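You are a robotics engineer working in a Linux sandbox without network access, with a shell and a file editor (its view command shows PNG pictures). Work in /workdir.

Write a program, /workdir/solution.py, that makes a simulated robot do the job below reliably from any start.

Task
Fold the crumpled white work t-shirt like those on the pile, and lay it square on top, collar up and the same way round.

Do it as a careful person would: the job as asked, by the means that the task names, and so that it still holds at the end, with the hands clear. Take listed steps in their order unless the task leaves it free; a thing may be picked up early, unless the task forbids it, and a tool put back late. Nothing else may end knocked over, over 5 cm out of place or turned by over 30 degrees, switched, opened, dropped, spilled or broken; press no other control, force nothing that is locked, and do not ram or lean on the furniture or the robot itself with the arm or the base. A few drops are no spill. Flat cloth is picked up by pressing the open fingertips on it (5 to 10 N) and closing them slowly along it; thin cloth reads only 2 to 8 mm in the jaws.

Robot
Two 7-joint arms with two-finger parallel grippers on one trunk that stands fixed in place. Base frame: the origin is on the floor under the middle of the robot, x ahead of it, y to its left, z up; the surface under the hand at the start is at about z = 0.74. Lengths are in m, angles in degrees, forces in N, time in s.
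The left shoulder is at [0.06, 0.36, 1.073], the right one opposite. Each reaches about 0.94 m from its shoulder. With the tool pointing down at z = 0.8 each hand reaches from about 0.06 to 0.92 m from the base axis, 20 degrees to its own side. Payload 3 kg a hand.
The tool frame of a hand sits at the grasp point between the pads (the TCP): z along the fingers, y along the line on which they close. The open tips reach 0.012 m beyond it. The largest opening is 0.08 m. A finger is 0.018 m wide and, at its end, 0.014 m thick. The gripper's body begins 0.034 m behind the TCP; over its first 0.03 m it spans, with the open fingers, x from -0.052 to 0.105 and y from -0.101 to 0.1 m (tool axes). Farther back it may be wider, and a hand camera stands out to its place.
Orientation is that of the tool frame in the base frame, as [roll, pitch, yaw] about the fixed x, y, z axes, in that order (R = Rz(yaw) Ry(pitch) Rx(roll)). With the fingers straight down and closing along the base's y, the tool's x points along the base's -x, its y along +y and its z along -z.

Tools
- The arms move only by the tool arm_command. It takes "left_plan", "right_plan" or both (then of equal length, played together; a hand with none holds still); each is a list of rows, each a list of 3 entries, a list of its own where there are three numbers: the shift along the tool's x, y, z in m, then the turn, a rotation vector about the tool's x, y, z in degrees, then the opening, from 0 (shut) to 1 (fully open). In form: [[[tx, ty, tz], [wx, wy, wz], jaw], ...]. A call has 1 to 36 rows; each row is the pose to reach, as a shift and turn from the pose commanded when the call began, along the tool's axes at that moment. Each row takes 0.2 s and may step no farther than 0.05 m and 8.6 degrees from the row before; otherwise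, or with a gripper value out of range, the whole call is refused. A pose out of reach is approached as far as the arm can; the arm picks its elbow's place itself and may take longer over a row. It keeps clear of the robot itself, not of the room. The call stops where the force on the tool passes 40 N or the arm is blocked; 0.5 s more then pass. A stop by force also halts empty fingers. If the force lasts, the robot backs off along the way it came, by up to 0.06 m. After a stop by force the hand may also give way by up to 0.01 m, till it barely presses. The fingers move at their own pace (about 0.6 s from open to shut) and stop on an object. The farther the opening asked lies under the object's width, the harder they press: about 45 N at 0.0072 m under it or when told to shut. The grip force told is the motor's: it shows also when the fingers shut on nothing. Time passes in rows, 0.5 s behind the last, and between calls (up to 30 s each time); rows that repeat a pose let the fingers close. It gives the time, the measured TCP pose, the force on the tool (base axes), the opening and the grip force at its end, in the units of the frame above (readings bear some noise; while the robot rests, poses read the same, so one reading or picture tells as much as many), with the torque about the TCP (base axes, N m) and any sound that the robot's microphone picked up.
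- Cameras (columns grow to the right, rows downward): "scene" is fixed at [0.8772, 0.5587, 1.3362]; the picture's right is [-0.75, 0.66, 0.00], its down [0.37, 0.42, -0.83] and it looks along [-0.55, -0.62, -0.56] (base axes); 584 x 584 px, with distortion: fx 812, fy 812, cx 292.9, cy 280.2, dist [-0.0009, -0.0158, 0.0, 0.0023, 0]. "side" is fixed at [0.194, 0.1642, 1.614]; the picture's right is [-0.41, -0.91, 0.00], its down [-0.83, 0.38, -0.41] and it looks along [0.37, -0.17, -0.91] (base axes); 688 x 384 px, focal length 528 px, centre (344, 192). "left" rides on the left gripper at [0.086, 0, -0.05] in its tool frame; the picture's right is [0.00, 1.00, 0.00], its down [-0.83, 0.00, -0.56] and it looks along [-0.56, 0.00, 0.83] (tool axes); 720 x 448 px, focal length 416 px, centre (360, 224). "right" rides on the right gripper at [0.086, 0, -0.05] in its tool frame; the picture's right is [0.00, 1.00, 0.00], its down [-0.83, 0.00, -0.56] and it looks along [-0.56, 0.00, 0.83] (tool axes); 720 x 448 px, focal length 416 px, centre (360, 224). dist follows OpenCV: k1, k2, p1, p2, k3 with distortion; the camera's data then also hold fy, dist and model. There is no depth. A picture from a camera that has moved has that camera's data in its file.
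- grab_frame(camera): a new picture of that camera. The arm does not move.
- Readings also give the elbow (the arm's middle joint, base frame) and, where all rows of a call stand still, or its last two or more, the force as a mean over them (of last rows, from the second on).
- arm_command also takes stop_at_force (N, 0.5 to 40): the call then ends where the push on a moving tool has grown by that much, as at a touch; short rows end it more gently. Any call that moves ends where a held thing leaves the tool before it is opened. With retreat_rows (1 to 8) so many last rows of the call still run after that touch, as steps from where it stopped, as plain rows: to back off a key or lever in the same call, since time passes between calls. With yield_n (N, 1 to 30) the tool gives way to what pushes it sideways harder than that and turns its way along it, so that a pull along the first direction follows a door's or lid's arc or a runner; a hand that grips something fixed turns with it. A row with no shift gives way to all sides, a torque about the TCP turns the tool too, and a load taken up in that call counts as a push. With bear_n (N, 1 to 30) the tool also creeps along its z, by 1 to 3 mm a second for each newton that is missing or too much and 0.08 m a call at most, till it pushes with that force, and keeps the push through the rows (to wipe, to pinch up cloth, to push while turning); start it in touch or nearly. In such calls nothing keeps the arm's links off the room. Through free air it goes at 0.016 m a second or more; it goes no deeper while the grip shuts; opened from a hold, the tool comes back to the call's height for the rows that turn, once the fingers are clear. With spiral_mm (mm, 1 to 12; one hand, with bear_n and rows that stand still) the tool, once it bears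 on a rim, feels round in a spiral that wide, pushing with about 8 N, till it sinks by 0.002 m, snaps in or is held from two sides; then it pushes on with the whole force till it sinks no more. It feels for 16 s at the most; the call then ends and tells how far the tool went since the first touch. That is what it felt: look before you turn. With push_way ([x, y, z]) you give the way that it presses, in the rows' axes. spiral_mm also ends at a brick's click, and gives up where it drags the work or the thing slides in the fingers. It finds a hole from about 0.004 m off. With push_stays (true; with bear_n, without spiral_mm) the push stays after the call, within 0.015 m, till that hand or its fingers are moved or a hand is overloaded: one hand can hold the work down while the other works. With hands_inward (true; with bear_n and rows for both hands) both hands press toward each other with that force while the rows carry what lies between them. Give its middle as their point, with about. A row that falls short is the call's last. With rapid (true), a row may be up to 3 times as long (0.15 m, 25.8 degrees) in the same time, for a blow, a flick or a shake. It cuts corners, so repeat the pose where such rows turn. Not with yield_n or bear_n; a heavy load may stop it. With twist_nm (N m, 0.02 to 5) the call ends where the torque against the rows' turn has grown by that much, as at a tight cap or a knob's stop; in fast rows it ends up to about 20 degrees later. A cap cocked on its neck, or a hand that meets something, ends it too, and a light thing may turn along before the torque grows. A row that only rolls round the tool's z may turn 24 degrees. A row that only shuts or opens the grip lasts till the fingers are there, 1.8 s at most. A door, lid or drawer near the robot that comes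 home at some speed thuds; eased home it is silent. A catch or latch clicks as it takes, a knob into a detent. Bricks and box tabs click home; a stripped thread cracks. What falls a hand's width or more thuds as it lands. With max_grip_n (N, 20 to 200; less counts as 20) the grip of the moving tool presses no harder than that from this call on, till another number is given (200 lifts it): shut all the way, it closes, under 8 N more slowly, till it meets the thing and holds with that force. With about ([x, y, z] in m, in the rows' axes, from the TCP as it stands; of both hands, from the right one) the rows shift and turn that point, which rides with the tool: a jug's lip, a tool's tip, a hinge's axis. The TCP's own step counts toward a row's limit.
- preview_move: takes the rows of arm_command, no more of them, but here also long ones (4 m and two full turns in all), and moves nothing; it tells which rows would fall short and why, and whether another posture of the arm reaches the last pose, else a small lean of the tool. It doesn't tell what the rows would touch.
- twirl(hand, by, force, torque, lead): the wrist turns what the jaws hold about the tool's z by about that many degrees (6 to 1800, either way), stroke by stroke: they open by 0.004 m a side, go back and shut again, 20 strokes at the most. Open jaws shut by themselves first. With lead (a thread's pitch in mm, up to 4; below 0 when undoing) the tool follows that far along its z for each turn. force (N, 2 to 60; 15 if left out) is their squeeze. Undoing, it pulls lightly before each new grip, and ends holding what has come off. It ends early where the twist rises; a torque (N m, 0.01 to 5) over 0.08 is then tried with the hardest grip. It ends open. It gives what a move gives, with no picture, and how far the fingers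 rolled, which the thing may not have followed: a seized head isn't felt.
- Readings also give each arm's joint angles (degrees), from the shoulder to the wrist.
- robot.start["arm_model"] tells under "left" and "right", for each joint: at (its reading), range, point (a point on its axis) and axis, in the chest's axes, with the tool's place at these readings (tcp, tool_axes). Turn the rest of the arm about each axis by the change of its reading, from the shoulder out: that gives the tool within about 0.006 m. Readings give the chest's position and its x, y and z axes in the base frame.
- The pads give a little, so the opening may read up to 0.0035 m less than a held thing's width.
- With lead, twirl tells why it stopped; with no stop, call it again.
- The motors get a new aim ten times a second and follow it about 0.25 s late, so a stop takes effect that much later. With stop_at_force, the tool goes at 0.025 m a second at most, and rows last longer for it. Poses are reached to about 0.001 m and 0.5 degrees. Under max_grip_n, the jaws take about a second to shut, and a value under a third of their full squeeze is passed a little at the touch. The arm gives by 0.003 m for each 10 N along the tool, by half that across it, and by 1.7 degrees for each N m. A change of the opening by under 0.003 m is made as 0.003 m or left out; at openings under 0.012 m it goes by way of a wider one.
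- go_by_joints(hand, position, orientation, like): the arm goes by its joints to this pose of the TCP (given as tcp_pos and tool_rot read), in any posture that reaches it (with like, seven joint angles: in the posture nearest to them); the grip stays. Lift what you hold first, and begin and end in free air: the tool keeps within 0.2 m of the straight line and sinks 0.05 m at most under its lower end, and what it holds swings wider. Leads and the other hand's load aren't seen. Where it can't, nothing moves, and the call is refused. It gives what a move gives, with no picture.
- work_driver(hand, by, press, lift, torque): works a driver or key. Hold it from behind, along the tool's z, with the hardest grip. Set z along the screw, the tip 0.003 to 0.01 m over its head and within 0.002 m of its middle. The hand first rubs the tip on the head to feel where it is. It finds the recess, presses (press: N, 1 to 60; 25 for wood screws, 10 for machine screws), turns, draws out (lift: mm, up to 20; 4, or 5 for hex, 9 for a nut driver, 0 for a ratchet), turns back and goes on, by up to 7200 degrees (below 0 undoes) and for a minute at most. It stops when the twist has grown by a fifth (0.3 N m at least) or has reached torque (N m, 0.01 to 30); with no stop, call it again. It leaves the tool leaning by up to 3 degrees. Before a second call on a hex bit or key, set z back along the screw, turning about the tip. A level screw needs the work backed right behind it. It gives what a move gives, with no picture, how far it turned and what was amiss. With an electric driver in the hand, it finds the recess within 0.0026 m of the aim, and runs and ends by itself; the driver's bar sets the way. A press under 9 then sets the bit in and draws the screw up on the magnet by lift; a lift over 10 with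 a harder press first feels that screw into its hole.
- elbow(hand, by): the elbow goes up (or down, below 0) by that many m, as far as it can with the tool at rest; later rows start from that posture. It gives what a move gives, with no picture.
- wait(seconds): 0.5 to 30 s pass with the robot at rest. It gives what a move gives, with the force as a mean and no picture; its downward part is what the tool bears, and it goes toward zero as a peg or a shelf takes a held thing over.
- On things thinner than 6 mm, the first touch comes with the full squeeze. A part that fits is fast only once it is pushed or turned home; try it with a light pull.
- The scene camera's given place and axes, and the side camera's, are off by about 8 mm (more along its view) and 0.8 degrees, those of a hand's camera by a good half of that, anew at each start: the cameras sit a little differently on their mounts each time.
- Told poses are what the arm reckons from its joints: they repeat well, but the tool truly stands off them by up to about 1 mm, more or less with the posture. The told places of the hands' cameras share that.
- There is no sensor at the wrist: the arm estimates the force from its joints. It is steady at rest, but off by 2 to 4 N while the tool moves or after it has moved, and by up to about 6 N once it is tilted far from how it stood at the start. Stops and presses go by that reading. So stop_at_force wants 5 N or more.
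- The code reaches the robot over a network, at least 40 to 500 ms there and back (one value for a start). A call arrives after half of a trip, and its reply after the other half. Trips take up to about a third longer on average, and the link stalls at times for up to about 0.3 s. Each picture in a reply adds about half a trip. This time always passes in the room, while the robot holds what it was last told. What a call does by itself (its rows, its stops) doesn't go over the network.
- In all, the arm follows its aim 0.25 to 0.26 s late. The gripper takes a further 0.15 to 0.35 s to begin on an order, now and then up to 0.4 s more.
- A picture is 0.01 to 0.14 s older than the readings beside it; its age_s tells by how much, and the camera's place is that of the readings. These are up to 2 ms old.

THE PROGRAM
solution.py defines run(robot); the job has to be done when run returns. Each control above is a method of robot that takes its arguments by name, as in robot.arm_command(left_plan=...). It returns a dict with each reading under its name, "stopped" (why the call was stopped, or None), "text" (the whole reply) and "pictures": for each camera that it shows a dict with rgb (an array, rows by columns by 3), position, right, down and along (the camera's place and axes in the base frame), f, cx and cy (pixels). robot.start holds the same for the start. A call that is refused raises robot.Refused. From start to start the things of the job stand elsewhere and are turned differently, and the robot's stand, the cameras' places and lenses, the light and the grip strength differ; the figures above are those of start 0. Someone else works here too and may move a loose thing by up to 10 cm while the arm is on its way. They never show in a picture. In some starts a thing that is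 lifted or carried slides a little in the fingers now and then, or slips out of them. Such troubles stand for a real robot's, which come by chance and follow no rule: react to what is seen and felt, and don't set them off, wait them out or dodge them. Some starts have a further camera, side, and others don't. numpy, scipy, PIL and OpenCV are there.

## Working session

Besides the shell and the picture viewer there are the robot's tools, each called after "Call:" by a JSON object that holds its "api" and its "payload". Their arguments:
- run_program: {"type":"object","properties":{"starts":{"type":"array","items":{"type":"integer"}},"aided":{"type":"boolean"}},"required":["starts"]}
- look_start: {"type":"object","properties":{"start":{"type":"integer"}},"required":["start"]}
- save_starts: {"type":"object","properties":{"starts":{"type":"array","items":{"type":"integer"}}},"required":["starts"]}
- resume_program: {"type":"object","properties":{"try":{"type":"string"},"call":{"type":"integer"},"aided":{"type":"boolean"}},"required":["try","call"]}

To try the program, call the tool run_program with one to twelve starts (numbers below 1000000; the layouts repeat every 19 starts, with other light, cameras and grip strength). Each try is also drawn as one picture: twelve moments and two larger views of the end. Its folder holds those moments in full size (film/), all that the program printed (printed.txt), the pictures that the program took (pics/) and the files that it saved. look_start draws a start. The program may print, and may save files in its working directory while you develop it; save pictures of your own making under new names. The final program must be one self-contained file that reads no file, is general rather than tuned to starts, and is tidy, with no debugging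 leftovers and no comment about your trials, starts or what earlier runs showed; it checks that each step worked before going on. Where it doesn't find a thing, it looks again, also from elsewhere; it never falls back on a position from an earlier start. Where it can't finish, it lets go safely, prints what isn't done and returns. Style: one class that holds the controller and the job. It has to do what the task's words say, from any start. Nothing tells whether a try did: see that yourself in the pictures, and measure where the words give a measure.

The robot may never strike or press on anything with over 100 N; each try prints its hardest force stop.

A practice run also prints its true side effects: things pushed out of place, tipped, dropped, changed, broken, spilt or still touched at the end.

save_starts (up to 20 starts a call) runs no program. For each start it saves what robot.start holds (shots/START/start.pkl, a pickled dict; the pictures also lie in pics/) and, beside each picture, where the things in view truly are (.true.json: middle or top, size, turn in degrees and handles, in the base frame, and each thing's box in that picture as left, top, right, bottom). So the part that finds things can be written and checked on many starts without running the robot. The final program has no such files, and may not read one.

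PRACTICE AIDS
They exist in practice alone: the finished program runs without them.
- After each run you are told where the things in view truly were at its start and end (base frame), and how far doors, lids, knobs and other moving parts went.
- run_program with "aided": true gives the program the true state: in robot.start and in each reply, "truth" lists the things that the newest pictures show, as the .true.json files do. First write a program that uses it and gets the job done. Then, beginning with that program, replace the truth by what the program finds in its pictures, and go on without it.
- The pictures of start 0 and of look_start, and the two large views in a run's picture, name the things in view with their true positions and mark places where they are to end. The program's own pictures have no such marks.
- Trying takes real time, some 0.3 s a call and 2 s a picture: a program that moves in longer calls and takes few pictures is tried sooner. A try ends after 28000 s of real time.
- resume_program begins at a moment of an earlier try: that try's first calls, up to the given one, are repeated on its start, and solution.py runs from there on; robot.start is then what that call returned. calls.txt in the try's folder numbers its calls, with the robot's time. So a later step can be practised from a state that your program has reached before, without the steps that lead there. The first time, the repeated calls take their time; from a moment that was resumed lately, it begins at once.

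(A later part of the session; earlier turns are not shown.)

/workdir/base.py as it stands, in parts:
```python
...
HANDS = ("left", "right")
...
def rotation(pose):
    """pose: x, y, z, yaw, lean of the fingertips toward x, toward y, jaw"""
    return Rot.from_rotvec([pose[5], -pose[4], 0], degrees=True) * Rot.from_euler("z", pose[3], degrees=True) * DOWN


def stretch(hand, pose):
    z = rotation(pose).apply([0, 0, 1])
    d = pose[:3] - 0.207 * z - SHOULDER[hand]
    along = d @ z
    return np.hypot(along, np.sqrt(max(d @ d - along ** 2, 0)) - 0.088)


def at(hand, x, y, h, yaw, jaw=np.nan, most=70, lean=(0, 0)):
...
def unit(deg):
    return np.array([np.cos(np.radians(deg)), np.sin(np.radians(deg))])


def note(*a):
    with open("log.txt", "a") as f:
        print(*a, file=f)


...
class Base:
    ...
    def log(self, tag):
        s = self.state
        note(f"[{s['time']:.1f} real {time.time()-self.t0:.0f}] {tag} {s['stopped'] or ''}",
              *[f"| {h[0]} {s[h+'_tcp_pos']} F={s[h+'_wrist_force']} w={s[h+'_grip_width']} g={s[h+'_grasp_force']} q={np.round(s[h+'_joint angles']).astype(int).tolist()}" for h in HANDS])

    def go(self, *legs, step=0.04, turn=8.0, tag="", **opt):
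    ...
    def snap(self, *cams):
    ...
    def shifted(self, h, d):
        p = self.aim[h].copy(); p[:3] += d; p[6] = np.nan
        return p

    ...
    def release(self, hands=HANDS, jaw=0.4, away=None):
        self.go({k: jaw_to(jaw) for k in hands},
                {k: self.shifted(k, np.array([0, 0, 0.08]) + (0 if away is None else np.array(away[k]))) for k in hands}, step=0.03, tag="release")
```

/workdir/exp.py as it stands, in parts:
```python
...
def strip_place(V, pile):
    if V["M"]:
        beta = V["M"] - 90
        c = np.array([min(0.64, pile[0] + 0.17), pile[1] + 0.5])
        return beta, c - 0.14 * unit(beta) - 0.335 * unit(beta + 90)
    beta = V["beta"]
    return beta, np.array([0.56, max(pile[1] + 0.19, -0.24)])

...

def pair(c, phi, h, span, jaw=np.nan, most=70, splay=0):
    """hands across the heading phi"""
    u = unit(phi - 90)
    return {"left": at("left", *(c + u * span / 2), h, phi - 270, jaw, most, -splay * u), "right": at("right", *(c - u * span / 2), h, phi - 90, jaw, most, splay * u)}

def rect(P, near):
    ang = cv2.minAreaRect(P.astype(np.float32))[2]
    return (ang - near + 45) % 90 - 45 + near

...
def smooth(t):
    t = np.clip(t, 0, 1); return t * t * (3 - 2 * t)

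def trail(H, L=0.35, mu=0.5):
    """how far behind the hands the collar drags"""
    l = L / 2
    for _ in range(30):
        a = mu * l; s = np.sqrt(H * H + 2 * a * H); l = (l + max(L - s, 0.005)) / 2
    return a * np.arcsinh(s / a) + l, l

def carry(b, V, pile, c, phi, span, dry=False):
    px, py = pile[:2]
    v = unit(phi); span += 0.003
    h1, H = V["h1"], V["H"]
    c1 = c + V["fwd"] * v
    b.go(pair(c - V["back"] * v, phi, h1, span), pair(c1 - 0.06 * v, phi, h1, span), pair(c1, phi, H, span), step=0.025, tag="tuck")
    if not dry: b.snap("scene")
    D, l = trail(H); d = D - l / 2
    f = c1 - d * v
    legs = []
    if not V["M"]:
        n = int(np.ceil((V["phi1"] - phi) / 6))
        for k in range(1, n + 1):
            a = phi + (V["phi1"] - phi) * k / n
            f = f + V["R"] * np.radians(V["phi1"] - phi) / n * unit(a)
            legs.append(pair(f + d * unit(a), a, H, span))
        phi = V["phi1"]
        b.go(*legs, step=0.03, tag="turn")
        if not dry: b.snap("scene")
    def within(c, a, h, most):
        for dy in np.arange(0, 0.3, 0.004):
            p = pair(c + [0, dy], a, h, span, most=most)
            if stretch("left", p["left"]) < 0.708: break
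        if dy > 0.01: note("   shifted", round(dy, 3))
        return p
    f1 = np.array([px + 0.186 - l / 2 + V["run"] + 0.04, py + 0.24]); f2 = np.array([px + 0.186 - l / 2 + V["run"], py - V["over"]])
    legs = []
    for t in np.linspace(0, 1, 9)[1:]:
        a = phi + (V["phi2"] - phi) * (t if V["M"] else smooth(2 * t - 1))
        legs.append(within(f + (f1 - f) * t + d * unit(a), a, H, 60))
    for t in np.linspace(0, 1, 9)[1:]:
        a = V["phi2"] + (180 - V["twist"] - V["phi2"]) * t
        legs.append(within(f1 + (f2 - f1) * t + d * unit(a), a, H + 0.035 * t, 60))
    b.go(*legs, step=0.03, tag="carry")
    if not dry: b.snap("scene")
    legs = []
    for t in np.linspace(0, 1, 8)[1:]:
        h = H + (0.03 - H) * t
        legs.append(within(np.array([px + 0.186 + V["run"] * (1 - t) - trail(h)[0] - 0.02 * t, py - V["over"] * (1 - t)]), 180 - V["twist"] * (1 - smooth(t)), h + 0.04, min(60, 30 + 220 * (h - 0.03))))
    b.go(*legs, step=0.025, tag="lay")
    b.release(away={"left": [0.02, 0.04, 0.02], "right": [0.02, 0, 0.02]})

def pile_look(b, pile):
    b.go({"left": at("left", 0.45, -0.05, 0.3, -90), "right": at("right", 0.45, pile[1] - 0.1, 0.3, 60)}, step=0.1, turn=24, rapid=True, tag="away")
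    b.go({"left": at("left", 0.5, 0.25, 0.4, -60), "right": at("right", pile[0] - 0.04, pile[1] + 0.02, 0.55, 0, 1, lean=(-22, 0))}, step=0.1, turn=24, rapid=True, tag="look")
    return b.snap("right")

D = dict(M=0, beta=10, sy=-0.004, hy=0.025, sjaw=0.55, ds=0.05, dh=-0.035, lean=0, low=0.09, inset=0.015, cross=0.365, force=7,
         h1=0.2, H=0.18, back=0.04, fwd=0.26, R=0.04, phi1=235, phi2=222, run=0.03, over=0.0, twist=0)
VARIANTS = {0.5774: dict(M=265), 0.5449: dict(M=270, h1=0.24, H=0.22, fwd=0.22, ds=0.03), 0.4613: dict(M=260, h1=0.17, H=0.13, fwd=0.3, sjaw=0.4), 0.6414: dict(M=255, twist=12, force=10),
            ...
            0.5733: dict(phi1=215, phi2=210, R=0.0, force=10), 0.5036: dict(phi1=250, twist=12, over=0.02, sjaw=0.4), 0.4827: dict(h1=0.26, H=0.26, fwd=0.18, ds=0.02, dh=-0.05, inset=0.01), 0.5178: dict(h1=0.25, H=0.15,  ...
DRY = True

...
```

```bash
cd /workdir && for n in 0 2 5 12 1 3 4 6 7 9 10 11; do echo == $n; grep -E "SHORT|TEXT|shifted" runs/009_start$n/log.txt | cut -c1-330 | head -8; grep -E "^\[" runs/009_start$n/log.txt | awk '{printf "%s %s; ", $1,$4}'; echo; done
```

```text
== 0
   SHORT left [0.517, 0.117, 0.9] [0.516, 0.123, 0.918, -5.0, 0.0, 0.0, 0.0] [-47.9, 31.6, 76.0, 131.2, -41.6, 49.2, 51.3]
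   TEXT time: 6.8 left_tcp_pos: [0.5162, 0.1233, 0.9182] left_tool_rot: [-179.8, -0.6, 175.2] left_wrist_force: [0.4, -0.2, 1.7] left_moment: [-0.1, 0.02, 0.1] left_grip_width: 0.0 left_grasp_force: 34.9 left_joint angles: [-47.9, 31.6, 76.0, 131.2, -41.6, 49.2, 51.3] left_elbow: [0.2418, 0.442, 1.332] left hand out of reach, ap
   SHORT left [0.517, 0.117, 0.82] [0.516, 0.118, 0.843, -5.0, 0.0, 0.0, 0.0] [-22.2, 27.0, 47.5, 132.1, -35.1, 34.7, 47.4]
   TEXT time: 8.7 left_tcp_pos: [0.5156, 0.1178, 0.8429] left_tool_rot: [-179.7, -0.6, 175.2] left_wrist_force: [-0.4, 0.2, 1.0] left_moment: [-0.07, 0.04, 0.04] left_grip_width: 0.0 left_grasp_force: 35.0 left_joint angles: [-22.2, 27.0, 47.5, 132.1, -35.1, 34.7, 47.4] left_elbow: [0.2619, 0.3769, 1.329] left hand out of reach,
[1.8 survey; [6.8 over; [8.7 down; [14.4 tuck; [20.1 carry; [23.6 lay; [25.8 release; [27.8 away; [29.5 look; 
== 2
   SHORT left [0.518, 0.056, 0.9] [0.505, 0.108, 1.007, -0.103, -3.8, 0.107, 0.0] [13.5, -0.1, 15.5, 127.9, 2.1, 55.5, 27.7]
   SHORT right [0.762, 0.056, 0.9] [0.728, 0.042, 0.956, 160.173, 3.307, 3.27, 0.0] [16.5, 49.8, 23.0, 64.5, -18.2, 64.5, -121.6]
   TEXT time: 4.3 left_tcp_pos: [0.5055, 0.108, 1.0066] left_tool_rot: [179.9, -3.8, 179.9] left_wrist_force: [-0.1, 1.5, -1.4] left_moment: [-0.09, 0.02, 0.0] left_grip_width: 0.008 left_grasp_force: 0.1 left_joint angles: [13.5, -0.1, 15.5, 127.9, 2.1, 55.5, 27.7] left_elbow: [0.1321, 0.32, 1.3889] left hand out of reach, appr
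   SHORT left [0.518, 0.056, 0.82] [0.511, 0.084, 0.918, 0.004, -2.1, -0.2, 0.0] [15.4, 10.7, 15.9, 129.8, -2.5, 41.7, 33.0]
   SHORT right [0.762, 0.056, 0.82] [0.75, 0.05, 0.874, 172.022, 6.004, 3.89, 0.0] [17.7, 59.9, 22.5, 59.4, -22.5, 57.3, -132.4]
   TEXT time: 5.8 left_tcp_pos: [0.5114, 0.0835, 0.918] left_tool_rot: [-179.8, -2.1, -180.0] left_wrist_force: [-0.6, 0.3, -1.5] left_moment: [0.05, -0.14, 0.06] left_grip_width: 0.0 left_grasp_force: 22.1 left_joint angles: [15.4, 10.7, 15.9, 129.8, -2.5, 41.7, 33.0] left_elbow: [0.186, 0.302, 1.3689] left hand out of reach, a
   SHORT left [0.516, -0.164, 0.96] [0.511, 0.085, 0.924, 0.004, -2.1, -0.2, 0.0] [15.2, 10.0, 15.9, 129.7, -2.2, 42.4, 32.7]
   SHORT right [0.764, -0.164, 0.96] [0.752, 0.061, 0.896, 173.417, 7.194, 4.682, 0.0] [3.0, 73.0, 60.8, 54.8, -61.3, 69.5, -122.9]
[1.8 survey; [4.3 over; [5.8 down; [8.6 tuck; [16.9 carry; [20.5 lay; [23.2 release; [25.3 away; [27.9 look; 
== 5
   SHORT left [0.465, -0.218, 0.87] [0.474, -0.167, 0.905, -10.0, 0.0, 0.0, 0.0] [36.3, 33.1, 17.8, 98.6, -12.5, 50.2, 49.4]
   SHORT right [0.709, -0.261, 0.87] [0.716, -0.221, 0.896, 170.0, 0.0, 0.0, 0.0] [-11.9, 36.1, 27.6, 98.0, -20.7, 51.0, -145.6]
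   TEXT time: 11.4 left_tcp_pos: [0.4735, -0.1668, 0.9046] left_tool_rot: [-179.9, 0.0, 170.0] left_wrist_force: [1.1, 0.0, -0.4] left_moment: [0.03, 0.17, 0.02] left_grip_width: 0.0 left_grasp_force: 31.8 left_joint angles: [36.3, 33.1, 17.8, 98.6, -12.5, 50.2, 49.4] left_elbow: [0.2368, 0.1991, 1.2949] left hand out of reach, 
[2.0 survey; [5.2 over; [6.6 down; [11.4 tuck; [17.4 carry; [19.5 lay; [21.5 release; [23.5 away; [24.9 look; 
== 12
   SHORT left [0.402, -0.263, 0.92] [0.423, -0.188, 0.939, -15.0, 0.0, 0.0, 0.0] [36.1, 28.9, 23.2, 100.8, -13.7, 53.2, 50.0]
   SHORT right [0.641, -0.327, 0.92] [0.657, -0.269, 0.94, 165.0, 0.0, 0.0, 0.0] [-16.7, 20.4, 26.7, 114.2, -12.1, 47.9, -148.2]
   TEXT time: 11.8 left_tcp_pos: [0.423, -0.188, 0.9394] left_tool_rot: [179.9, -0.1, 165.1] left_wrist_force: [0.5, 0.9, 0.1] left_moment: [0.0, 0.1, 0.03] left_grip_width: 0.0 left_grasp_force: 25.2 left_joint angles: [36.1, 28.9, 23.2, 100.8, -13.7, 53.2, 50.0] left_elbow: [0.218, 0.2049, 1.3129] left hand out of reach, appro
   SHORT left [0.424, -0.385, 0.955] [0.414, -0.216, 0.933, -16.2, -0.124, -0.068, 0.0] [38.7, 32.6, 23.1, 96.0, -14.9, 54.4, 51.0]
   SHORT right [0.372, -0.627, 0.955] [0.645, -0.311, 0.93, 163.0, 0.096, -0.029, 0.0] [-23.6, 19.1, 29.4, 118.3, -13.1, 45.6, -149.3]
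   TEXT time: 14.0 left_tcp_pos: [0.4144, -0.2159, 0.9332] left_tool_rot: [-179.9, -0.1, 163.8] left_wrist_force: [0.7, 1.6, -0.3] left_moment: [-0.02, 0.16, -0.04] left_grip_width: 0.0 left_grasp_force: 24.8 left_joint angles: [38.7, 32.6, 23.1, 96.0, -14.9, 54.4, 51.0] left_elbow: [0.2221, 0.1881, 1.2979] left hand out of reac
   SHORT left [0.242, -0.42, 0.81] [0.411, -0.238, 0.934, -25.314, 0.044, -2.012, 0.0] [38.7, 35.0, 24.8, 93.0, -16.1, 53.8, 43.3]
   SHORT right [0.242, -0.668, 0.81] [0.597, -0.366, 0.931, 149.7, 0.223, -0.015, 0.0] [-73.5, 34.7, 75.6, 126.5, -43.8, 52.7, -120.6]
[2.7 survey; [5.8 over; [7.8 down; [11.8 tuck; [14.0 carry; [16.6 lay; [19.6 release; [21.1 away; [22.8 look; 
== 1
[2.0 survey; [5.3 over; [7.2 down; [12.1 tuck; [18.1 turn; [26.6 carry; [30.0 lay; [31.9 release; [34.1 away; [36.3 look; 
== 3
   SHORT left [0.292, -0.47, 0.81] [0.423, -0.47, 0.941, -90.062, 16.584, -37.958, 0.0] [-104.4, -66.8, 162.5, 49.3, 26.1, 24.8, -35.3]
   SHORT right [0.292, -0.718, 0.81] [0.416, -0.718, 0.938, 90.0, 0.0, 0.0, 0.0] [-125.5, 25.6, 80.9, 133.5, -35.0, 47.9, -110.5]
   TEXT time: 29.3 left_tcp_pos: [0.4234, -0.4702, 0.9414] left_tool_rot: [160.5, 37.3, 83.3] left_wrist_force: [1.4, 0.8, 0.1] left_moment: [-0.22, 0.07, 0.08] left_grip_width: 0.0 left_grasp_force: 22.2 left_joint angles: [-104.4, -66.8, 162.5, 49.3, 26.1, 24.8, -35.3] left_elbow: [0.1639, 0.0549, 1.1251] left hand out of reac
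[2.0 survey; [5.2 over; [6.2 down; [11.3 tuck; [16.9 turn; [24.7 carry; [26.0 carry; [29.3 lay; [31.2 release; [32.8 away; [35.1 look; 
== 4
   SHORT left [0.292, -0.42, 0.81] [0.391, -0.42, 0.9, -90.2, -0.065, -18.6, 0.0] [-96.1, -68.7, 140.3, 48.5, 51.4, 58.2, -41.8]
   SHORT right [0.292, -0.668, 0.81] [0.382, -0.668, 0.896, 90.0, 0.0, 0.0, 0.0] [-65.4, 0.9, 21.5, 147.8, -0.5, 31.1, -133.6]
   TEXT time: 28.4 left_tcp_pos: [0.391, -0.42, 0.9005] left_tool_rot: [180.0, 18.6, 89.8] left_wrist_force: [-0.7, -1.4, 0.2] left_moment: [0.25, -0.08, 0.02] left_grip_width: 0.0 left_grasp_force: 16.3 left_joint angles: [-96.1, -68.7, 140.3, 48.5, 51.4, 58.2, -41.8] left_elbow: [0.1459, 0.05, 1.1279] left hand out of reach, a
[2.0 survey; [5.1 over; [6.4 down; [11.4 tuck; [18.6 turn; [26.4 carry; [27.7 carry; [28.4 lay; [30.5 release; [32.7 away; [34.3 look; 
== 6
   SHORT left [0.242, -0.27, 0.81] [0.32, -0.27, 0.87, -94.0, -0.1, 0.007, 0.0] [-97.8, -38.3, 162.9, 95.3, 14.1, 48.5, -34.8]
   SHORT right [0.242, -0.518, 0.81] [0.296, -0.517, 0.863, 86.506, -10.342, 7.081, 0.0] [34.3, -49.1, -82.8, 163.7, -59.3, 61.8, -78.4]
   TEXT time: 29.8 left_tcp_pos: [0.3203, -0.2705, 0.8701] left_tool_rot: [-179.9, 0.0, 86.0] left_wrist_force: [0.1, 0.1, 0.2] left_moment: [0.0, -0.02, 0.04] left_grip_width: 0.0 left_grasp_force: 23.3 left_joint angles: [-97.8, -38.3, 162.9, 95.3, 14.1, 48.5, -34.8] left_elbow: [0.1189, 0.108, 1.2719] left hand out of reach, 
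[1.8 survey; [5.0 over; [6.2 down; [10.6 tuck; [17.7 turn; [23.9 carry; [29.8 lay; [31.7 release; [33.7 away; [35.9 look; 
== 7
[2.1 survey; [4.4 over; [5.7 down; [10.9 tuck; [16.0 turn; [21.7 carry; [25.1 lay; [27.3 release; [28.5 away; [30.4 look; 
== 9
[1.9 survey; [5.2 over; [6.8 down; [11.3 tuck; [18.5 turn; [25.2 carry; [29.0 lay; [31.4 release; [33.0 away; [34.9 look; 
== 10
   SHORT left [0.242, -0.37, 0.81] [0.355, -0.369, 0.942, -90.0, 0.0, 0.0, 0.0] [-93.8, -61.8, 140.8, 49.8, 34.9, 77.5, -33.4]
   SHORT right [0.242, -0.618, 0.81] [0.338, -0.618, 0.925, 90.0, 0.2, 0.1, 0.0] [14.2, -26.7, -62.4, 157.2, -36.4, 41.9, -106.9]
   TEXT time: 29.2 left_tcp_pos: [0.3552, -0.3694, 0.9417] left_tool_rot: [-179.9, 0.1, 90.0] left_wrist_force: [-0.9, -1.5, -1.0] left_moment: [0.12, -0.03, -0.01] left_grip_width: 0.0 left_grasp_force: 18.8 left_joint angles: [-93.8, -61.8, 140.8, 49.8, 34.9, 77.5, -33.4] left_elbow: [0.1318, 0.0549, 1.1661] left hand out of r
[1.9 survey; [4.3 over; [5.7 down; [11.4 tuck; [16.8 turn; [24.6 carry; [29.2 lay; [31.3 release; [33.6 away; [36.3 look; 
== 11
   SHORT left [0.242, -0.32, 0.81] [0.36, -0.334, 0.896, -90.0, 0.0, 0.0, 0.0] [-98.8, -51.5, 157.8, 69.4, 19.4, 62.8, -32.1]
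   SHORT right [0.242, -0.568, 0.81] [0.348, -0.58, 0.888, 90.2, 0.3, 0.001, 0.0] [31.0, -32.3, -78.2, 159.1, -52.3, 41.1, -91.2]
   TEXT time: 34.9 left_tcp_pos: [0.3605, -0.3338, 0.8956] left_tool_rot: [-180.0, -0.1, 90.1] left_wrist_force: [0.1, -1.0, -1.1] left_moment: [0.17, 0.09, -0.2] left_grip_width: 0.0 left_grasp_force: 26.0 left_joint angles: [-98.8, -51.5, 157.8, 69.4, 19.4, 62.8, -32.1] left_elbow: [0.1361, 0.073, 1.2099] left hand out of reac
[1.8 survey; [4.5 over; [6.0 down; [12.3 tuck; [20.4 turn; [23.9 turn; [30.3 carry; [34.9 lay; [37.5 release; [39.6 away; [41.3 look; 
```

```bash
cd /workdir && for n in 3 6 10 9; do echo == $n; grep -E "^\[" runs/009_start$n/log.txt | sed -E 's/F=\[[^]]*\] w=[^ ]* g=[^ ]*//g' | cut -c1-220; done; grep TEXT runs/009_start10/log.txt | cut -c330-700;  grep TEXT runs/009_start12/log.txt | cut -c330-700
```

```text
== 3
[2.0 real 2] survey  | l [0.4604, 0.3004, 1.4006]  q=[12, -3, -5, 69, 2, 132, 9] | r [0.4595, -0.0802, 1.4005]  q=[16, 11, 18, 52, 8, 129, 38]
[5.2 real 5] over  | l [0.7598, 0.1352, 0.8995]  q=[0, 47, 24, 78, -20, 60, -142] | r [0.5196, 0.0928, 0.8994]  q=[28, 30, 19, 105, -13, 47, 43]
[6.2 real 7] down  | l [0.7605, 0.1356, 0.8205]  q=[1, 54, 22, 77, -23, 53, -141] | r [0.5186, 0.0929, 0.8209]  q=[29, 38, 16, 105, -16, 39, 45]
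[11.3 real 12] tuck  | l [0.7161, 0.3912, 0.92]  q=[-51, 46, 58, 99, -44, 61, -147] | r [0.4728, 0.3493, 0.9194]  q=[51, 60, 17, 52, -17, 62, 56]
[16.9 real 17] turn  | l [0.3476, 0.1252, 0.9196]  q=[-104, 18, 140, 160, -20, 36, 19] | r [0.5507, -0.0166, 0.9198]  q=[-4, 26, 41, 115, -23, 47, -95]
[24.7 real 24] carry  | l [0.4356, -0.4442, 0.9458]  q=[-98, -68, 145, 48, 42, 41, -30] | r [0.4796, -0.6902, 0.9459]  q=[-58, 8, 20, 130, -4, 43, -136]
[26.0 real 26] carry  | l [0.4431, -0.4698, 0.9557]  q=[-98, -71, 146, 47, 51, 23, -47] | r [0.4439, -0.7174, 0.9556]  q=[-60, 5, 17, 131, -2, 44, -132]
[29.3 real 30] lay  | l [0.4234, -0.4702, 0.9414]  q=[-104, -67, 162, 49, 26, 25, -35] | r [0.4164, -0.718, 0.9382]  q=[-126, 26, 81, 134, -35, 48, -110]
[31.2 real 32] release  | l [0.4427, -0.4301, 1.0412]  q=[-93, -55, 142, 63, 50, 32, -50] | r [0.4369, -0.7183, 1.0386]  q=[-136, 25, 98, 126, -28, 61, -113]
[32.8 real 34] away  | l [0.4491, -0.05, 1.04]  q=[-60, -18, 102, 117, 22, 60, -59] | r [0.4498, -0.6935, 1.0388]  q=[-141, 18, 104, 127, -21, 59, -85]
[35.1 real 36] look  | l [0.5006, 0.2486, 1.1403]  q=[-41, -29, 47, 128, 22, 74, -64] | r [0.429, -0.5754, 1.2914]  q=[-138, 16, 124, 92, -19, 118, -16]
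== 6
[1.8 real 2] survey  | l [0.4604, 0.2995, 1.3998]  q=[4, -3, 3, 69, 3, 131, 8] | r [0.4599, -0.08, 1.4001]  q=[26, 11, 6, 52, 10, 129, 37]
[5.0 real 5] over  | l [0.7605, 0.1722, 0.8998]  q=[-7, 46, 29, 81, -24, 59, -143] | r [0.5188, 0.1283, 0.9003]  q=[39, 32, 8, 99, -6, 49, 40]
[6.2 real 7] down  | l [0.7598, 0.1705, 0.821]  q=[-5, 53, 26, 81, -27, 52, -141] | r [0.5192, 0.1299, 0.82]  q=[40, 41, 8, 98, -7, 42, 41]
[10.6 real 11] tuck  | l [0.7167, 0.4282, 0.9197]  q=[-47, 40, 49, 99, -36, 57, -155] | r [0.4725, 0.3843, 0.9203]  q=[56, 61, 9, 50, -10, 51, 54]
[17.7 real 19] turn  | l [0.3942, 0.0658, 0.9196]  q=[-46, -54, 87, 142, 64, 64, -12] | r [0.6377, 0.022, 0.9189]  q=[9, 38, 30, 91, -22, 56, -124]
[23.9 real 25] carry  | l [0.473, -0.2344, 0.9549]  q=[-84, -58, 117, 77, 51, 75, -70] | r [0.4221, -0.4773, 0.9557]  q=[-31, -19, 14, 158, 7, 41, -101]
[29.8 real 31] lay  | l [0.3203, -0.2705, 0.8701]  q=[-98, -38, 163, 95, 14, 48, -35] | r [0.2961, -0.5171, 0.8632]  q=[34, -49, -83, 164, -59, 62, -78]
[31.7 real 33] release  | l [0.3401, -0.2303, 0.9692]  q=[-81, -30, 140, 100, 22, 58, -43] | r [0.3161, -0.5168, 0.964]  q=[30, -57, -63, 158, -45, 77, -80]
[33.7 real 34] away  | l [0.4501, -0.0511, 1.0411]  q=[-82, -8, 126, 117, 7, 58, -49] | r [0.4501, -0.4937, 1.0391]  q=[44, -41, -58, 144, -37, 66, -49]
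[35.9 real 36] look  | l [0.5008, 0.25, 1.1396]  q=[-106, 32, 129, 127, -25, 76, -25] | r [0.3787, -0.3756, 1.2902]  q=[34, -29, -26, 109, -8, 119, 11]
== 10
[1.9 real 2] survey  | l [0.4604, 0.2998, 1.4009]  q=[4, -3, 2, 69, 3, 132, 8] | r [0.4607, -0.0799, 1.3997]  q=[16, 11, 17, 52, 8, 128, 38]
[4.3 real 4] over  | l [0.7593, 0.1346, 0.9011]  q=[2, 47, 23, 77, -19, 60, -143] | r [0.5181, 0.093, 0.902]  q=[28, 30, 18, 105, -12, 48, 42]
[5.7 real 6] down  | l [0.7606, 0.1359, 0.8183]  q=[2, 54, 21, 77, -21, 53, -142] | r [0.5199, 0.0927, 0.8182]  q=[30, 38, 16, 105, -15, 39, 44]
[11.4 real 12] tuck  | l [0.7316, 0.3121, 0.9999]  q=[-44, 44, 63, 91, -41, 71, -143] | r [0.4863, 0.2694, 0.9995]  q=[44, 46, 20, 62, -14, 74, 52]
[16.8 real 16] turn  | l [0.3852, 0.1577, 1.0003]  q=[-111, 29, 142, 153, -22, 52, 14] | r [0.5889, 0.015, 1.0003]  q=[5, 25, 35, 100, -16, 60, -100]
[24.6 real 25] carry  | l [0.4843, -0.3687, 1.034]  q=[-101, -57, 141, 51, 37, 62, -43] | r [0.4837, -0.6172, 1.0356]  q=[-39, -7, 8, 132, 1, 55, -122]
[29.2 real 29] lay  | l [0.3552, -0.3694, 0.9417]  q=[-94, -62, 141, 50, 35, 78, -33] | r [0.3375, -0.6175, 0.9249]  q=[14, -27, -62, 157, -36, 42, -107]
[31.3 real 30] release  | l [0.3747, -0.33, 1.0419]  q=[-91, -51, 136, 57, 33, 83, -37] | r [0.3581, -0.6172, 1.0247]  q=[12, -37, -51, 149, -32, 61, -106]
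[33.6 real 32] away  | l [0.4508, -0.0498, 1.0398]  q=[-64, -16, 106, 117, 18, 60, -56] | r [0.4489, -0.5964, 1.0394]  q=[18, -20, -47, 138, -18, 58, -78]
[36.3 real 34] look  | l [0.4999, 0.2504, 1.1399]  q=[-40, -28, 46, 128, 21, 74, -64] | r [0.3807, -0.4714, 1.2905]  q=[8, -23, -17, 106, -10, 118, -10]
== 9
[1.9 real 2] survey  | l [0.4601, 0.3001, 1.3998]  q=[3, -3, 4, 70, 3, 131, 8] | r [0.4597, -0.0795, 1.3995]  q=[20, 11, 12, 52, 10, 128, 38]
[5.2 real 5] over  | l [0.7607, 0.1713, 0.8999]  q=[-6, 46, 29, 81, -24, 59, -142] | r [0.5191, 0.1281, 0.9006]  q=[34, 33, 15, 99, -11, 50, 43]
[6.8 real 7] down  | l [0.7601, 0.1714, 0.8204]  q=[-5, 53, 26, 81, -26, 52, -141] | r [0.5192, 0.1294, 0.8194]  q=[35, 41, 13, 98, -13, 42, 44]
[11.3 real 11] tuck  | l [0.7164, 0.4281, 0.9199]  q=[-47, 40, 49, 99, -36, 57, -155] | r [0.4712, 0.3855, 0.9207]  q=[54, 62, 14, 50, -15, 52, 56]
[18.5 real 18] turn  | l [0.3698, 0.101, 0.9192]  q=[-39, -53, 82, 149, 63, 62, -24] | r [0.6046, 0.0165, 0.9203]  q=[4, 35, 36, 100, -24, 54, -111]
[25.2 real 25] carry  | l [0.5744, -0.2549, 0.9567]  q=[-106, -68, 122, 48, 54, 80, -67] | r [0.5222, -0.4981, 0.9548]  q=[-35, -2, 18, 139, 1, 42, -95]
[29.0 real 28] lay  | l [0.3927, -0.2696, 0.8088]  q=[-78, -68, 123, 82, 60, 63, -56] | r [0.392, -0.5177, 0.8097]  q=[-38, 7, 11, 161, -7, 12, -110]
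[31.4 real 30] release  | l [0.4114, -0.2297, 0.9093]  q=[-73, -57, 116, 90, 55, 68, -59] | r [0.4118, -0.5175, 0.9098]  q=[-40, -11, 17, 158, 6, 32, -118]
[33.0 real 32] away  | l [0.4503, -0.0491, 1.0396]  q=[-57, -40, 91, 115, 43, 71, -72] | r [0.4499, -0.4941, 1.0402]  q=[-42, -23, 22, 146, 10, 56, -87]
[34.9 real 34] look  | l [0.4999, 0.2494, 1.1405]  q=[-57, -40, 57, 126, 33, 80, -74] | r [0.5291, -0.3745, 1.2895]  q=[-46, 3, 46, 81, -2, 119, 0]
reach, approached as far as the arm can: row 10 (row 10: the arm would meet the other arm; short by 0.024 m and 0.0 degrees) right_tcp_pos: [0.3375, -0.6175, 0.9249] right_tool_rot: [-179.8, 0.1, -90.0] right_wrist_force: [1.4, -0.9, 1.1] right_moment: [0.23, 0.08, 0.24] right_g
oached as far as the arm can: row 16 (row 16: the arm would meet the other arm; short by 0.018 m and 0.0 degrees) right_tcp_pos: [0.6573, -0.2689, 0.9405] right_tool_rot: [-179.9, -0.2, -15.0] right_wrist_force: [1.1, 0.1, 0.1] right_moment: [0.07, 0.23, -0.09] right_grip_width:
ch, approached as far as the arm can: row 2 (row 2: the arm would meet the other arm; short by 0.016 m and 1.0 degrees) right_tcp_pos: [0.645, -0.3114, 0.93] right_tool_rot: [-180.0, -0.1, -17.0] right_wrist_force: [0.3, -0.6, 0.1] right_moment: [0.1, 0.17, -0.16] right_grip_wid
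approached as far as the arm can: row 3 (row 3: the arm would meet the other arm; short by 0.011 m and 5.0 degrees) right_tcp_pos: [0.5966, -0.3663, 0.9306] right_tool_rot: [-179.9, -0.2, -30.3] right_wrist_force: [0.7, -0.3, 0.0] right_moment: [-0.04, 0.21, -0.16] right_grip_wi
```

```bash
cd /workdir && python3 - <<'E'
s=open('exp.py').read()
a=s.index('def pair'); b=s.index('def rect')
s=s[:a]+'''def pair(c, phi, h, span, jaw=np.nan, most=70, splay=0, tip=0):
    """hands across the heading phi"""
    u = unit(phi - 90); t = tip * unit(phi)
    return {"left": at("left", *(c + u * span / 2), h, phi - 270, jaw, most, t - splay * u), "right": at("right", *(c - u * span / 2), h, phi - 90, jaw, most, t + splay * u)}

def elbows(b, hands=HANDS):
    for h in hands:
        try:
            b.state = b.robot.elbow(hand=h, by=0.2); b.log("elbow")
        except b.robot.Refused as e:
            note("elbow refused", e)

'''+s[b:]
a=s.index('def carry'); b=s.index('def pile_look')
s=s[:a]+'''def carry(b, V, pile, c, phi, span, dry=False):
    px, py = pile[:2]
    v = unit(phi); span += 0.003
    h1, H, sp = V["h1"], V["H"], V["splay"]
    c1 = c + V["fwd"] * v
    if not b.go(pair(c - V["back"] * v, phi, h1, span, splay=sp), pair(c1 - 0.06 * v, phi, h1, span, splay=sp), pair(c1, phi, H, span, splay=sp), step=0.025, tag="tuck"): return "tuck"
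    if not dry: b.snap("scene")
    D, l = trail(H); d = D - l / 2
    f = c1 - d * v
    for to in (165, V["phi1"]):
        legs = []
        n = int(np.ceil((to - phi) / 6))
        for k in range(1, n + 1):
            a = phi + (to - phi) * k / n
            f = f + V["R"] * np.radians(to - phi) / n * unit(a)
            legs.append(pair(f + d * unit(a), a, H, span, splay=sp))
        phi = to
        if not b.go(*legs, step=0.03, tag="turn"): return "turn"
        if to == 165 and "a" in V["elb"]: elbows(b)
    if not dry: b.snap("scene")
    def within(c, a, h, most, tip=0):
        for dy in np.arange(0, 0.3, 0.004):
            p = pair(c + [0, dy], a, h, span, most=most, splay=sp, tip=tip)
            if stretch("left", p["left"]) < 0.708: break
        if dy > 0.01: note("   shifted", round(dy, 3))
        return p
    f1 = np.array([px + 0.186 - l / 2 + V["run"] + 0.04, py + 0.24]); f2 = np.array([px + 0.186 - l / 2 + V["run"], py - V["over"]])
    legs = []
    for t in np.linspace(0, 1, 9)[1:]:
        a = phi + (V["phi2"] - phi) * smooth(2 * t - 1)
        legs.append(within(f + (f1 - f) * t + d * unit(a), a, H, 60))
    for t in np.linspace(0, 1, 9)[1:]:
        a = V["phi2"] + (180 - V["twist"] - V["phi2"]) * t
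        legs.append(within(f1 + (f2 - f1) * t + d * unit(a), a, H + 0.035 * t, 60))
    if not b.go(*legs, step=0.03, tag="carry"): return "carry"
    if "b" in V["elb"]: elbows(b)
    if not dry: b.snap("scene")
    legs = []
    for t in np.linspace(0, 1, 8)[1:]:
        h = H + (0.03 - H) * t
        legs.append(within(np.array([px + 0.186 + V["run"] * (1 - t) - trail(h)[0] - 0.02 * t, py - V["over"] * (1 - t)]), 180 - V["twist"] * (1 - smooth(t)), h + 0.04, min(60, 30 + 220 * (h - 0.03)), V["tip"] * min(1, 2 * t)))
    if not b.go(*legs, step=0.025, tag="lay"): return "lay"
    b.release(away={"left": [0.02, 0.04, 0.02], "right": [0.02, 0, 0.02]})

'''+s[b:]
s=s.replace('run=0.03, over=0.0, twist=0)','run=0.03, over=0.0, twist=0, splay=0, tip=0, elb="")')
s=s[:s.index('DRY = True')]
open('exp.py','w').write(s)
open('dry.py','w').write('''
KEYS = [0.5774, 0.5956, 0.5449, 0.5087, 0.4928, 0.4613, 0.437, 0.5733, 0.4973, 0.5036, 0.4827, 0.5178]
OPTS = [dict(elb=e, splay=s, tip=t) for e in ("a", "ab", "") for s, t in ((0, 0), (0, 15), (10, 0), (10, 15))]
PILES = [(.419, -.394), (.419, -.444), (.419, -.494), (.419, -.544), (.469, -.594), (.469, -.544), (.569, -.494), (.469, -.394)]
LIKE = {"left": [4, -3, 3, 69, 3, 131, 8], "right": [26, 11, 6, 52, 10, 129, 37]}
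def home(b):
    b.go({k: b.shifted(k, [0.08, 0.1 if k == "left" else 0, 0.1]) for k in HANDS}, tag="up")
    for k, y in (("left", 0.3), ("right", -0.08)):
        p = at(k, 0.46, y, 0.66, 0, 0, lean=(-18, 0))
        try:
            b.state = b.robot.go_by_joints(hand=k, position=p[:3].tolist(), orientation=rotation(p).as_euler("xyz", degrees=True).tolist(), like=LIKE[k])
            b.aim[k] = p; b.log("home")
        except b.robot.Refused as e:
            note("refused", e); b.go({k: p}, tag="home2")
def run(robot):
    b = Base(robot)
    o = OPTS[KEYS.index(robot.start["left_tcp_pos"][0])]
    V = {**D, **o}
    out = []
    for pile in PILES:
        note("PILE", pile)
        home(b)
        beta, B = strip_place(V, pile); c, phi, span = B + 0.14 * unit(beta) + 0.335 * unit(beta + 90), beta + 90, 0.245
        b.go(pair(c, phi, 0.16, span, 0, 25), step=0.12, turn=24, rapid=True, tag="over")
        b.go(pair(c, phi, 0.08, span, 0, 25), tag="down")
        out.append(carry(b, V, pile, c, phi, span, True))
    note("RESULT", o, out)
''')
E
cat base.py vis.py exp.py dry.py > solution.py; python3 -c "import ast;ast.parse(open('solution.py').read())"
```

```text
(no output)
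```

Call:
{"api": "run_program", "payload": {"starts": [0,1,2,3,4,5,6,7,8,9,10,11]}}

```text
start 0: the program ran to its end; ended at 336 s after 99 calls; force stops 1, the hardest at 58 N; side effects: none; picture: runs/010_start0/film.png
truly, at the start (base frame, m): white work t-shirt middle [0.578, 0.126, 0.752], its own corners (two of the hem, then the upper outer ends) [[0.347, 0.364, 0.742], [0.322, -0.059, 0.742], [0.681, -0.191, 0.757], [0.73, 0.374, 0.741]], the middle of its top edge [0.73, 0.104, 0.745], 55% lying open; folded white t-shirt middle [0.469, -0.394, 0.769], turned -89.0 degrees; folded white t-shirt middle [0.486, -0.389, 0.749], turned -91.0 degrees
truly, at the end (base frame, m): white work t-shirt middle [0.578, 0.126, 0.752], its own corners (two of the hem, then the upper outer ends) [[0.347, 0.364, 0.742], [0.322, -0.059, 0.742], [0.681, -0.191, 0.757], [0.73, 0.374, 0.741]], the middle of its top edge [0.73, 0.104, 0.745], 55% lying open; folded white t-shirt middle [0.469, -0.394, 0.769], turned -89.0 degrees; folded white t-shirt middle [0.486, -0.389, 0.749], turned -91.0 degrees

start 1: the program ran to its end; ended at 338 s after 103 calls; force stops 0; side effects: none; picture: runs/010_start1/film.png
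truly, at the start (base frame, m): white work t-shirt middle [0.666, 0.024, 0.752], its own corners (two of the hem, then the upper outer ends) [[0.43, 0.258, 0.742], [0.412, -0.166, 0.742], [0.774, -0.291, 0.757], [0.813, 0.274, 0.741]], the middle of its top edge [0.819, 0.005, 0.745], 55% lying open; folded white t-shirt middle [0.569, -0.494, 0.769], turned -89.0 degrees; folded white t-shirt middle [0.586, -0.489, 0.749], turned -91.0 degrees
truly, at the end (base frame, m): white work t-shirt middle [0.666, 0.024, 0.752], its own corners (two of the hem, then the upper outer ends) [[0.43, 0.258, 0.742], [0.412, -0.166, 0.742], [0.774, -0.291, 0.757], [0.813, 0.274, 0.741]], the middle of its top edge [0.819, 0.005, 0.745], 55% lying open; folded white t-shirt middle [0.569, -0.494, 0.769], turned -89.0 degrees; folded white t-shirt middle [0.586, -0.489, 0.749], turned -91.0 degrees

start 2: the program ran to its end; ended at 341 s after 101 calls; force stops 0; side effects: none; picture: runs/010_start2/film.png
truly, at the start (base frame, m): white work t-shirt middle [0.604, 0.107, 0.752], its own corners (two of the hem, then the upper outer ends) [[0.34, 0.309, 0.742], [0.377, -0.114, 0.742], [0.75, -0.192, 0.757], [0.718, 0.373, 0.741]], the middle of its top edge [0.758, 0.107, 0.745], 55% lying open; folded white t-shirt middle [0.519, -0.444, 0.769], turned -89.0 degrees; folded white t-shirt middle [0.536, -0.439, 0.749], turned -91.0 degrees
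truly, at the end (base frame, m): white work t-shirt middle [0.604, 0.107, 0.752], its own corners (two of the hem, then the upper outer ends) [[0.34, 0.309, 0.742], [0.377, -0.114, 0.742], [0.75, -0.192, 0.757], [0.718, 0.373, 0.741]], the middle of its top edge [0.758, 0.107, 0.745], 55% lying open; folded white t-shirt middle [0.519, -0.444, 0.769], turned -89.0 degrees; folded white t-shirt middle [0.536, -0.439, 0.749], turned -91.0 degrees

start 3: the program ran to its end; ended at 324 s after 103 calls; force stops 0; side effects: none; picture: runs/010_start3/film.png
truly, at the start (base frame, m): white work t-shirt middle [0.567, -0.074, 0.752], its own corners (two of the hem, then the upper outer ends) [[0.334, 0.163, 0.742], [0.31, -0.261, 0.742], [0.669, -0.391, 0.757], [0.717, 0.173, 0.741]], the middle of its top edge [0.719, -0.096, 0.745], 55% lying open; folded white t-shirt middle [0.469, -0.594, 0.769], turned -89.0 degrees; folded white t-shirt middle [0.486, -0.589, 0.749], turned -91.0 degrees
truly, at the end (base frame, m): white work t-shirt middle [0.567, -0.074, 0.752], its own corners (two of the hem, then the upper outer ends) [[0.334, 0.163, 0.742], [0.31, -0.261, 0.742], [0.669, -0.391, 0.757], [0.717, 0.173, 0.741]], the middle of its top edge [0.719, -0.096, 0.745], 55% lying open; folded white t-shirt middle [0.469, -0.594, 0.769], turned -89.0 degrees; folded white t-shirt middle [0.486, -0.589, 0.749], turned -91.0 degrees

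start 4: the program ran to its end; ended at 337 s after 116 calls; force stops 0; side effects: none; picture: runs/010_start4/film.png
truly, at the start (base frame, m): white work t-shirt middle [0.546, -0.019, 0.752], its own corners (two of the hem, then the upper outer ends) [[0.286, 0.188, 0.742], [0.315, -0.236, 0.742], [0.687, -0.32, 0.757], [0.664, 0.246, 0.741]], the middle of its top edge [0.699, -0.022, 0.745], 55% lying open; folded white t-shirt middle [0.469, -0.544, 0.769], turned -89.0 degrees; folded white t-shirt middle [0.486, -0.539, 0.749], turned -91.0 degrees
truly, at the end (base frame, m): white work t-shirt middle [0.546, -0.019, 0.752], its own corners (two of the hem, then the upper outer ends) [[0.286, 0.188, 0.742], [0.315, -0.236, 0.742], [0.687, -0.32, 0.757], [0.664, 0.246, 0.741]], the middle of its top edge [0.699, -0.022, 0.745], 55% lying open; folded white t-shirt middle [0.469, -0.544, 0.769], turned -89.0 degrees; folded white t-shirt middle [0.486, -0.539, 0.749], turned -91.0 degrees

start 5: the program ran to its end; ended at 361 s after 119 calls; force stops 0; side effects: none; picture: runs/010_start5/film.png
truly, at the start (base frame, m): white work t-shirt middle [0.554, 0.088, 0.752], its own corners (two of the hem, then the upper outer ends) [[0.28, 0.275, 0.742], [0.34, -0.145, 0.742], [0.718, -0.202, 0.757], [0.653, 0.361, 0.741]], the middle of its top edge [0.707, 0.097, 0.745], 55% lying open; folded white t-shirt middle [0.469, -0.444, 0.769], turned -89.0 degrees; folded white t-shirt middle [0.486, -0.439, 0.749], turned -91.0 degrees
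truly, at the end (base frame, m): white work t-shirt middle [0.554, 0.088, 0.752], its own corners (two of the hem, then the upper outer ends) [[0.28, 0.275, 0.742], [0.34, -0.145, 0.742], [0.718, -0.202, 0.757], [0.653, 0.361, 0.741]], the middle of its top edge [0.707, 0.097, 0.745], 55% lying open; folded white t-shirt middle [0.469, -0.444, 0.769], turned -89.0 degrees; folded white t-shirt middle [0.486, -0.439, 0.749], turned -91.0 degrees

start 6: the program ran to its end; ended at 312 s after 105 calls; force stops 2, the hardest at 46 N; side effects: none; picture: runs/010_start6/film.png
truly, at the start (base frame, m): white work t-shirt middle [0.545, 0.146, 0.752], its own corners (two of the hem, then the upper outer ends) [[0.339, 0.406, 0.742], [0.271, -0.013, 0.742], [0.615, -0.18, 0.757], [0.721, 0.377, 0.741]], the middle of its top edge [0.694, 0.109, 0.745], 55% lying open; folded white t-shirt middle [0.419, -0.394, 0.769], turned -89.0 degrees; folded white t-shirt middle [0.436, -0.389, 0.749], turned -91.0 degrees
truly, at the end (base frame, m): white work t-shirt middle [0.545, 0.146, 0.752], its own corners (two of the hem, then the upper outer ends) [[0.339, 0.406, 0.742], [0.271, -0.013, 0.742], [0.615, -0.18, 0.757], [0.721, 0.377, 0.741]], the middle of its top edge [0.694, 0.109, 0.745], 55% lying open; folded white t-shirt middle [0.419, -0.394, 0.769], turned -89.0 degrees; folded white t-shirt middle [0.436, -0.389, 0.749], turned -91.0 degrees

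start 7: the program ran to its end; ended at 344 s after 118 calls; force stops 0; side effects: none; picture: runs/010_start7/film.png
truly, at the start (base frame, m): white work t-shirt middle [0.649, 0.069, 0.752], its own corners (two of the hem, then the upper outer ends) [[0.398, 0.289, 0.742], [0.407, -0.136, 0.742], [0.776, -0.239, 0.757], [0.78, 0.328, 0.741]], the middle of its top edge [0.802, 0.059, 0.746], 55% lying open; folded white t-shirt middle [0.569, -0.444, 0.769], turned -89.0 degrees; folded white t-shirt middle [0.586, -0.439, 0.749], turned -91.0 degrees
truly, at the end (base frame, m): white work t-shirt middle [0.649, 0.069, 0.752], its own corners (two of the hem, then the upper outer ends) [[0.398, 0.289, 0.742], [0.407, -0.136, 0.742], [0.776, -0.239, 0.757], [0.78, 0.328, 0.741]], the middle of its top edge [0.802, 0.059, 0.746], 55% lying open; folded white t-shirt middle [0.569, -0.444, 0.769], turned -89.0 degrees; folded white t-shirt middle [0.586, -0.439, 0.749], turned -91.0 degrees

start 8: the program ran to its end; ended at 334 s after 85 calls; force stops 0; side effects: none; picture: runs/010_start8/film.png
truly, at the start (base frame, m): white work t-shirt middle [0.659, 0.081, 0.752], its own corners (two of the hem, then the upper outer ends) [[0.405, 0.296, 0.742], [0.422, -0.128, 0.742], [0.792, -0.224, 0.757], [0.785, 0.343, 0.741]], the middle of its top edge [0.812, 0.074, 0.745], 55% lying open; folded white t-shirt middle [0.569, -0.444, 0.769], turned -89.0 degrees; folded white t-shirt middle [0.586, -0.439, 0.749], turned -91.0 degrees
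truly, at the end (base frame, m): white work t-shirt middle [0.659, 0.081, 0.752], its own corners (two of the hem, then the upper outer ends) [[0.405, 0.296, 0.742], [0.422, -0.128, 0.742], [0.792, -0.224, 0.757], [0.785, 0.343, 0.741]], the middle of its top edge [0.812, 0.074, 0.745], 55% lying open; folded white t-shirt middle [0.569, -0.444, 0.769], turned -89.0 degrees; folded white t-shirt middle [0.586, -0.439, 0.749], turned -91.0 degrees

start 9: the program ran to its end; ended at 328 s after 87 calls; force stops 0; side effects: none; picture: runs/010_start9/film.png
truly, at the start (base frame, m): white work t-shirt middle [0.695, 0.155, 0.752], its own corners (two of the hem, then the upper outer ends) [[0.432, 0.358, 0.742], [0.467, -0.065, 0.742], [0.841, -0.145, 0.757], [0.81, 0.421, 0.741]], the middle of its top edge [0.849, 0.154, 0.745], 55% lying open; folded white t-shirt middle [0.569, -0.394, 0.769], turned -89.0 degrees; folded white t-shirt middle [0.586, -0.389, 0.749], turned -91.0 degrees
truly, at the end (base frame, m): white work t-shirt middle [0.695, 0.155, 0.752], its own corners (two of the hem, then the upper outer ends) [[0.432, 0.358, 0.742], [0.467, -0.065, 0.742], [0.841, -0.145, 0.757], [0.81, 0.421, 0.741]], the middle of its top edge [0.849, 0.154, 0.745], 55% lying open; folded white t-shirt middle [0.569, -0.394, 0.769], turned -89.0 degrees; folded white t-shirt middle [0.586, -0.389, 0.749], turned -91.0 degrees

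start 10: the program ran to its end; ended at 315 s after 85 calls; force stops 0; side effects: none; picture: runs/010_start10/film.png
truly, at the start (base frame, m): white work t-shirt middle [0.537, 0.046, 0.752], its own corners (two of the hem, then the upper outer ends) [[0.305, 0.285, 0.742], [0.28, -0.139, 0.742], [0.639, -0.27, 0.757], [0.688, 0.294, 0.741]], the middle of its top edge [0.689, 0.025, 0.745], 55% lying open; folded white t-shirt middle [0.419, -0.494, 0.769], turned -89.0 degrees; folded white t-shirt middle [0.436, -0.489, 0.749], turned -91.0 degrees
truly, at the end (base frame, m): white work t-shirt middle [0.537, 0.046, 0.752], its own corners (two of the hem, then the upper outer ends) [[0.305, 0.285, 0.742], [0.28, -0.139, 0.742], [0.639, -0.27, 0.757], [0.688, 0.294, 0.741]], the middle of its top edge [0.689, 0.025, 0.745], 55% lying open; folded white t-shirt middle [0.419, -0.494, 0.769], turned -89.0 degrees; folded white t-shirt middle [0.436, -0.489, 0.749], turned -91.0 degrees

start 11: the program ran to its end; ended at 323 s after 85 calls; force stops 1, the hardest at 52 N; side effects: none; picture: runs/010_start11/film.png
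truly, at the start (base frame, m): white work t-shirt middle [0.535, 0.09, 0.752], its own corners (two of the hem, then the upper outer ends) [[0.256, 0.272, 0.742], [0.325, -0.147, 0.742], [0.704, -0.197, 0.757], [0.628, 0.365, 0.741]], the middle of its top edge [0.688, 0.103, 0.746], 55% lying open; folded white t-shirt middle [0.419, -0.444, 0.769], turned -89.0 degrees; folded white t-shirt middle [0.436, -0.439, 0.749], turned -91.0 degrees
truly, at the end (base frame, m): white work t-shirt middle [0.535, 0.09, 0.752], its own corners (two of the hem, then the upper outer ends) [[0.256, 0.272, 0.742], [0.325, -0.147, 0.742], [0.704, -0.197, 0.757], [0.628, 0.365, 0.741]], the middle of its top edge [0.688, 0.103, 0.746], 55% lying open; folded white t-shirt middle [0.419, -0.444, 0.769], turned -89.0 degrees; folded white t-shirt middle [0.436, -0.439, 0.749], turned -91.0 degrees
```

```bash
cd /workdir && for n in 0 1 2 3 4 5 6 7 8 9 10 11; do grep RESULT runs/010_start$n/log.txt; done; grep -c refused runs/010_start*/log.txt
```

```text
RESULT {'elb': 'a', 'splay': 0, 'tip': 0} ['lay', 'lay', 'lay', 'lay', 'carry', None, None, 'lay']
RESULT {'elb': 'a', 'splay': 0, 'tip': 15} ['lay', 'lay', None, 'lay', 'lay', 'lay', None, None]
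RESULT {'elb': 'a', 'splay': 10, 'tip': 0} ['lay', 'lay', 'lay', 'lay', 'lay', 'lay', None, None]
RESULT {'elb': 'a', 'splay': 10, 'tip': 15} [None, 'lay', 'lay', None, 'lay', 'lay', None, None]
RESULT {'elb': 'ab', 'splay': 0, 'tip': 0} ['lay', 'lay', 'lay', 'lay', 'lay', 'lay', None, 'lay']
RESULT {'elb': 'ab', 'splay': 0, 'tip': 15} ['lay', None, None, 'lay', 'lay', 'lay', None, None]
RESULT {'elb': 'ab', 'splay': 10, 'tip': 0} ['lay', 'lay', 'lay', 'lay', 'carry', 'carry', 'carry', None]
RESULT {'elb': 'ab', 'splay': 10, 'tip': 15} ['lay', 'lay', 'lay', 'lay', None, 'lay', None, None]
RESULT {'elb': '', 'splay': 0, 'tip': 0} [None, 'lay', 'lay', 'lay', 'lay', 'lay', None, 'lay']
RESULT {'elb': '', 'splay': 0, 'tip': 15} ['lay', None, 'lay', 'lay', 'lay', None, None, None]
RESULT {'elb': '', 'splay': 10, 'tip': 0} ['lay', 'lay', 'lay', 'lay', 'lay', 'lay', None, None]
RESULT {'elb': '', 'splay': 10, 'tip': 15} ['lay', 'lay', None, None, 'carry', 'lay', None, None]
runs/010_start0/log.txt:0
runs/010_start1/log.txt:1
runs/010_start10/log.txt:0
runs/010_start11/log.txt:0
runs/010_start2/log.txt:0
runs/010_start3/log.txt:0
runs/010_start4/log.txt:0
runs/010_start5/log.txt:0
runs/010_start6/log.txt:0
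runs/010_start7/log.txt:0
runs/010_start8/log.txt:0
runs/010_start9/log.txt:0
```

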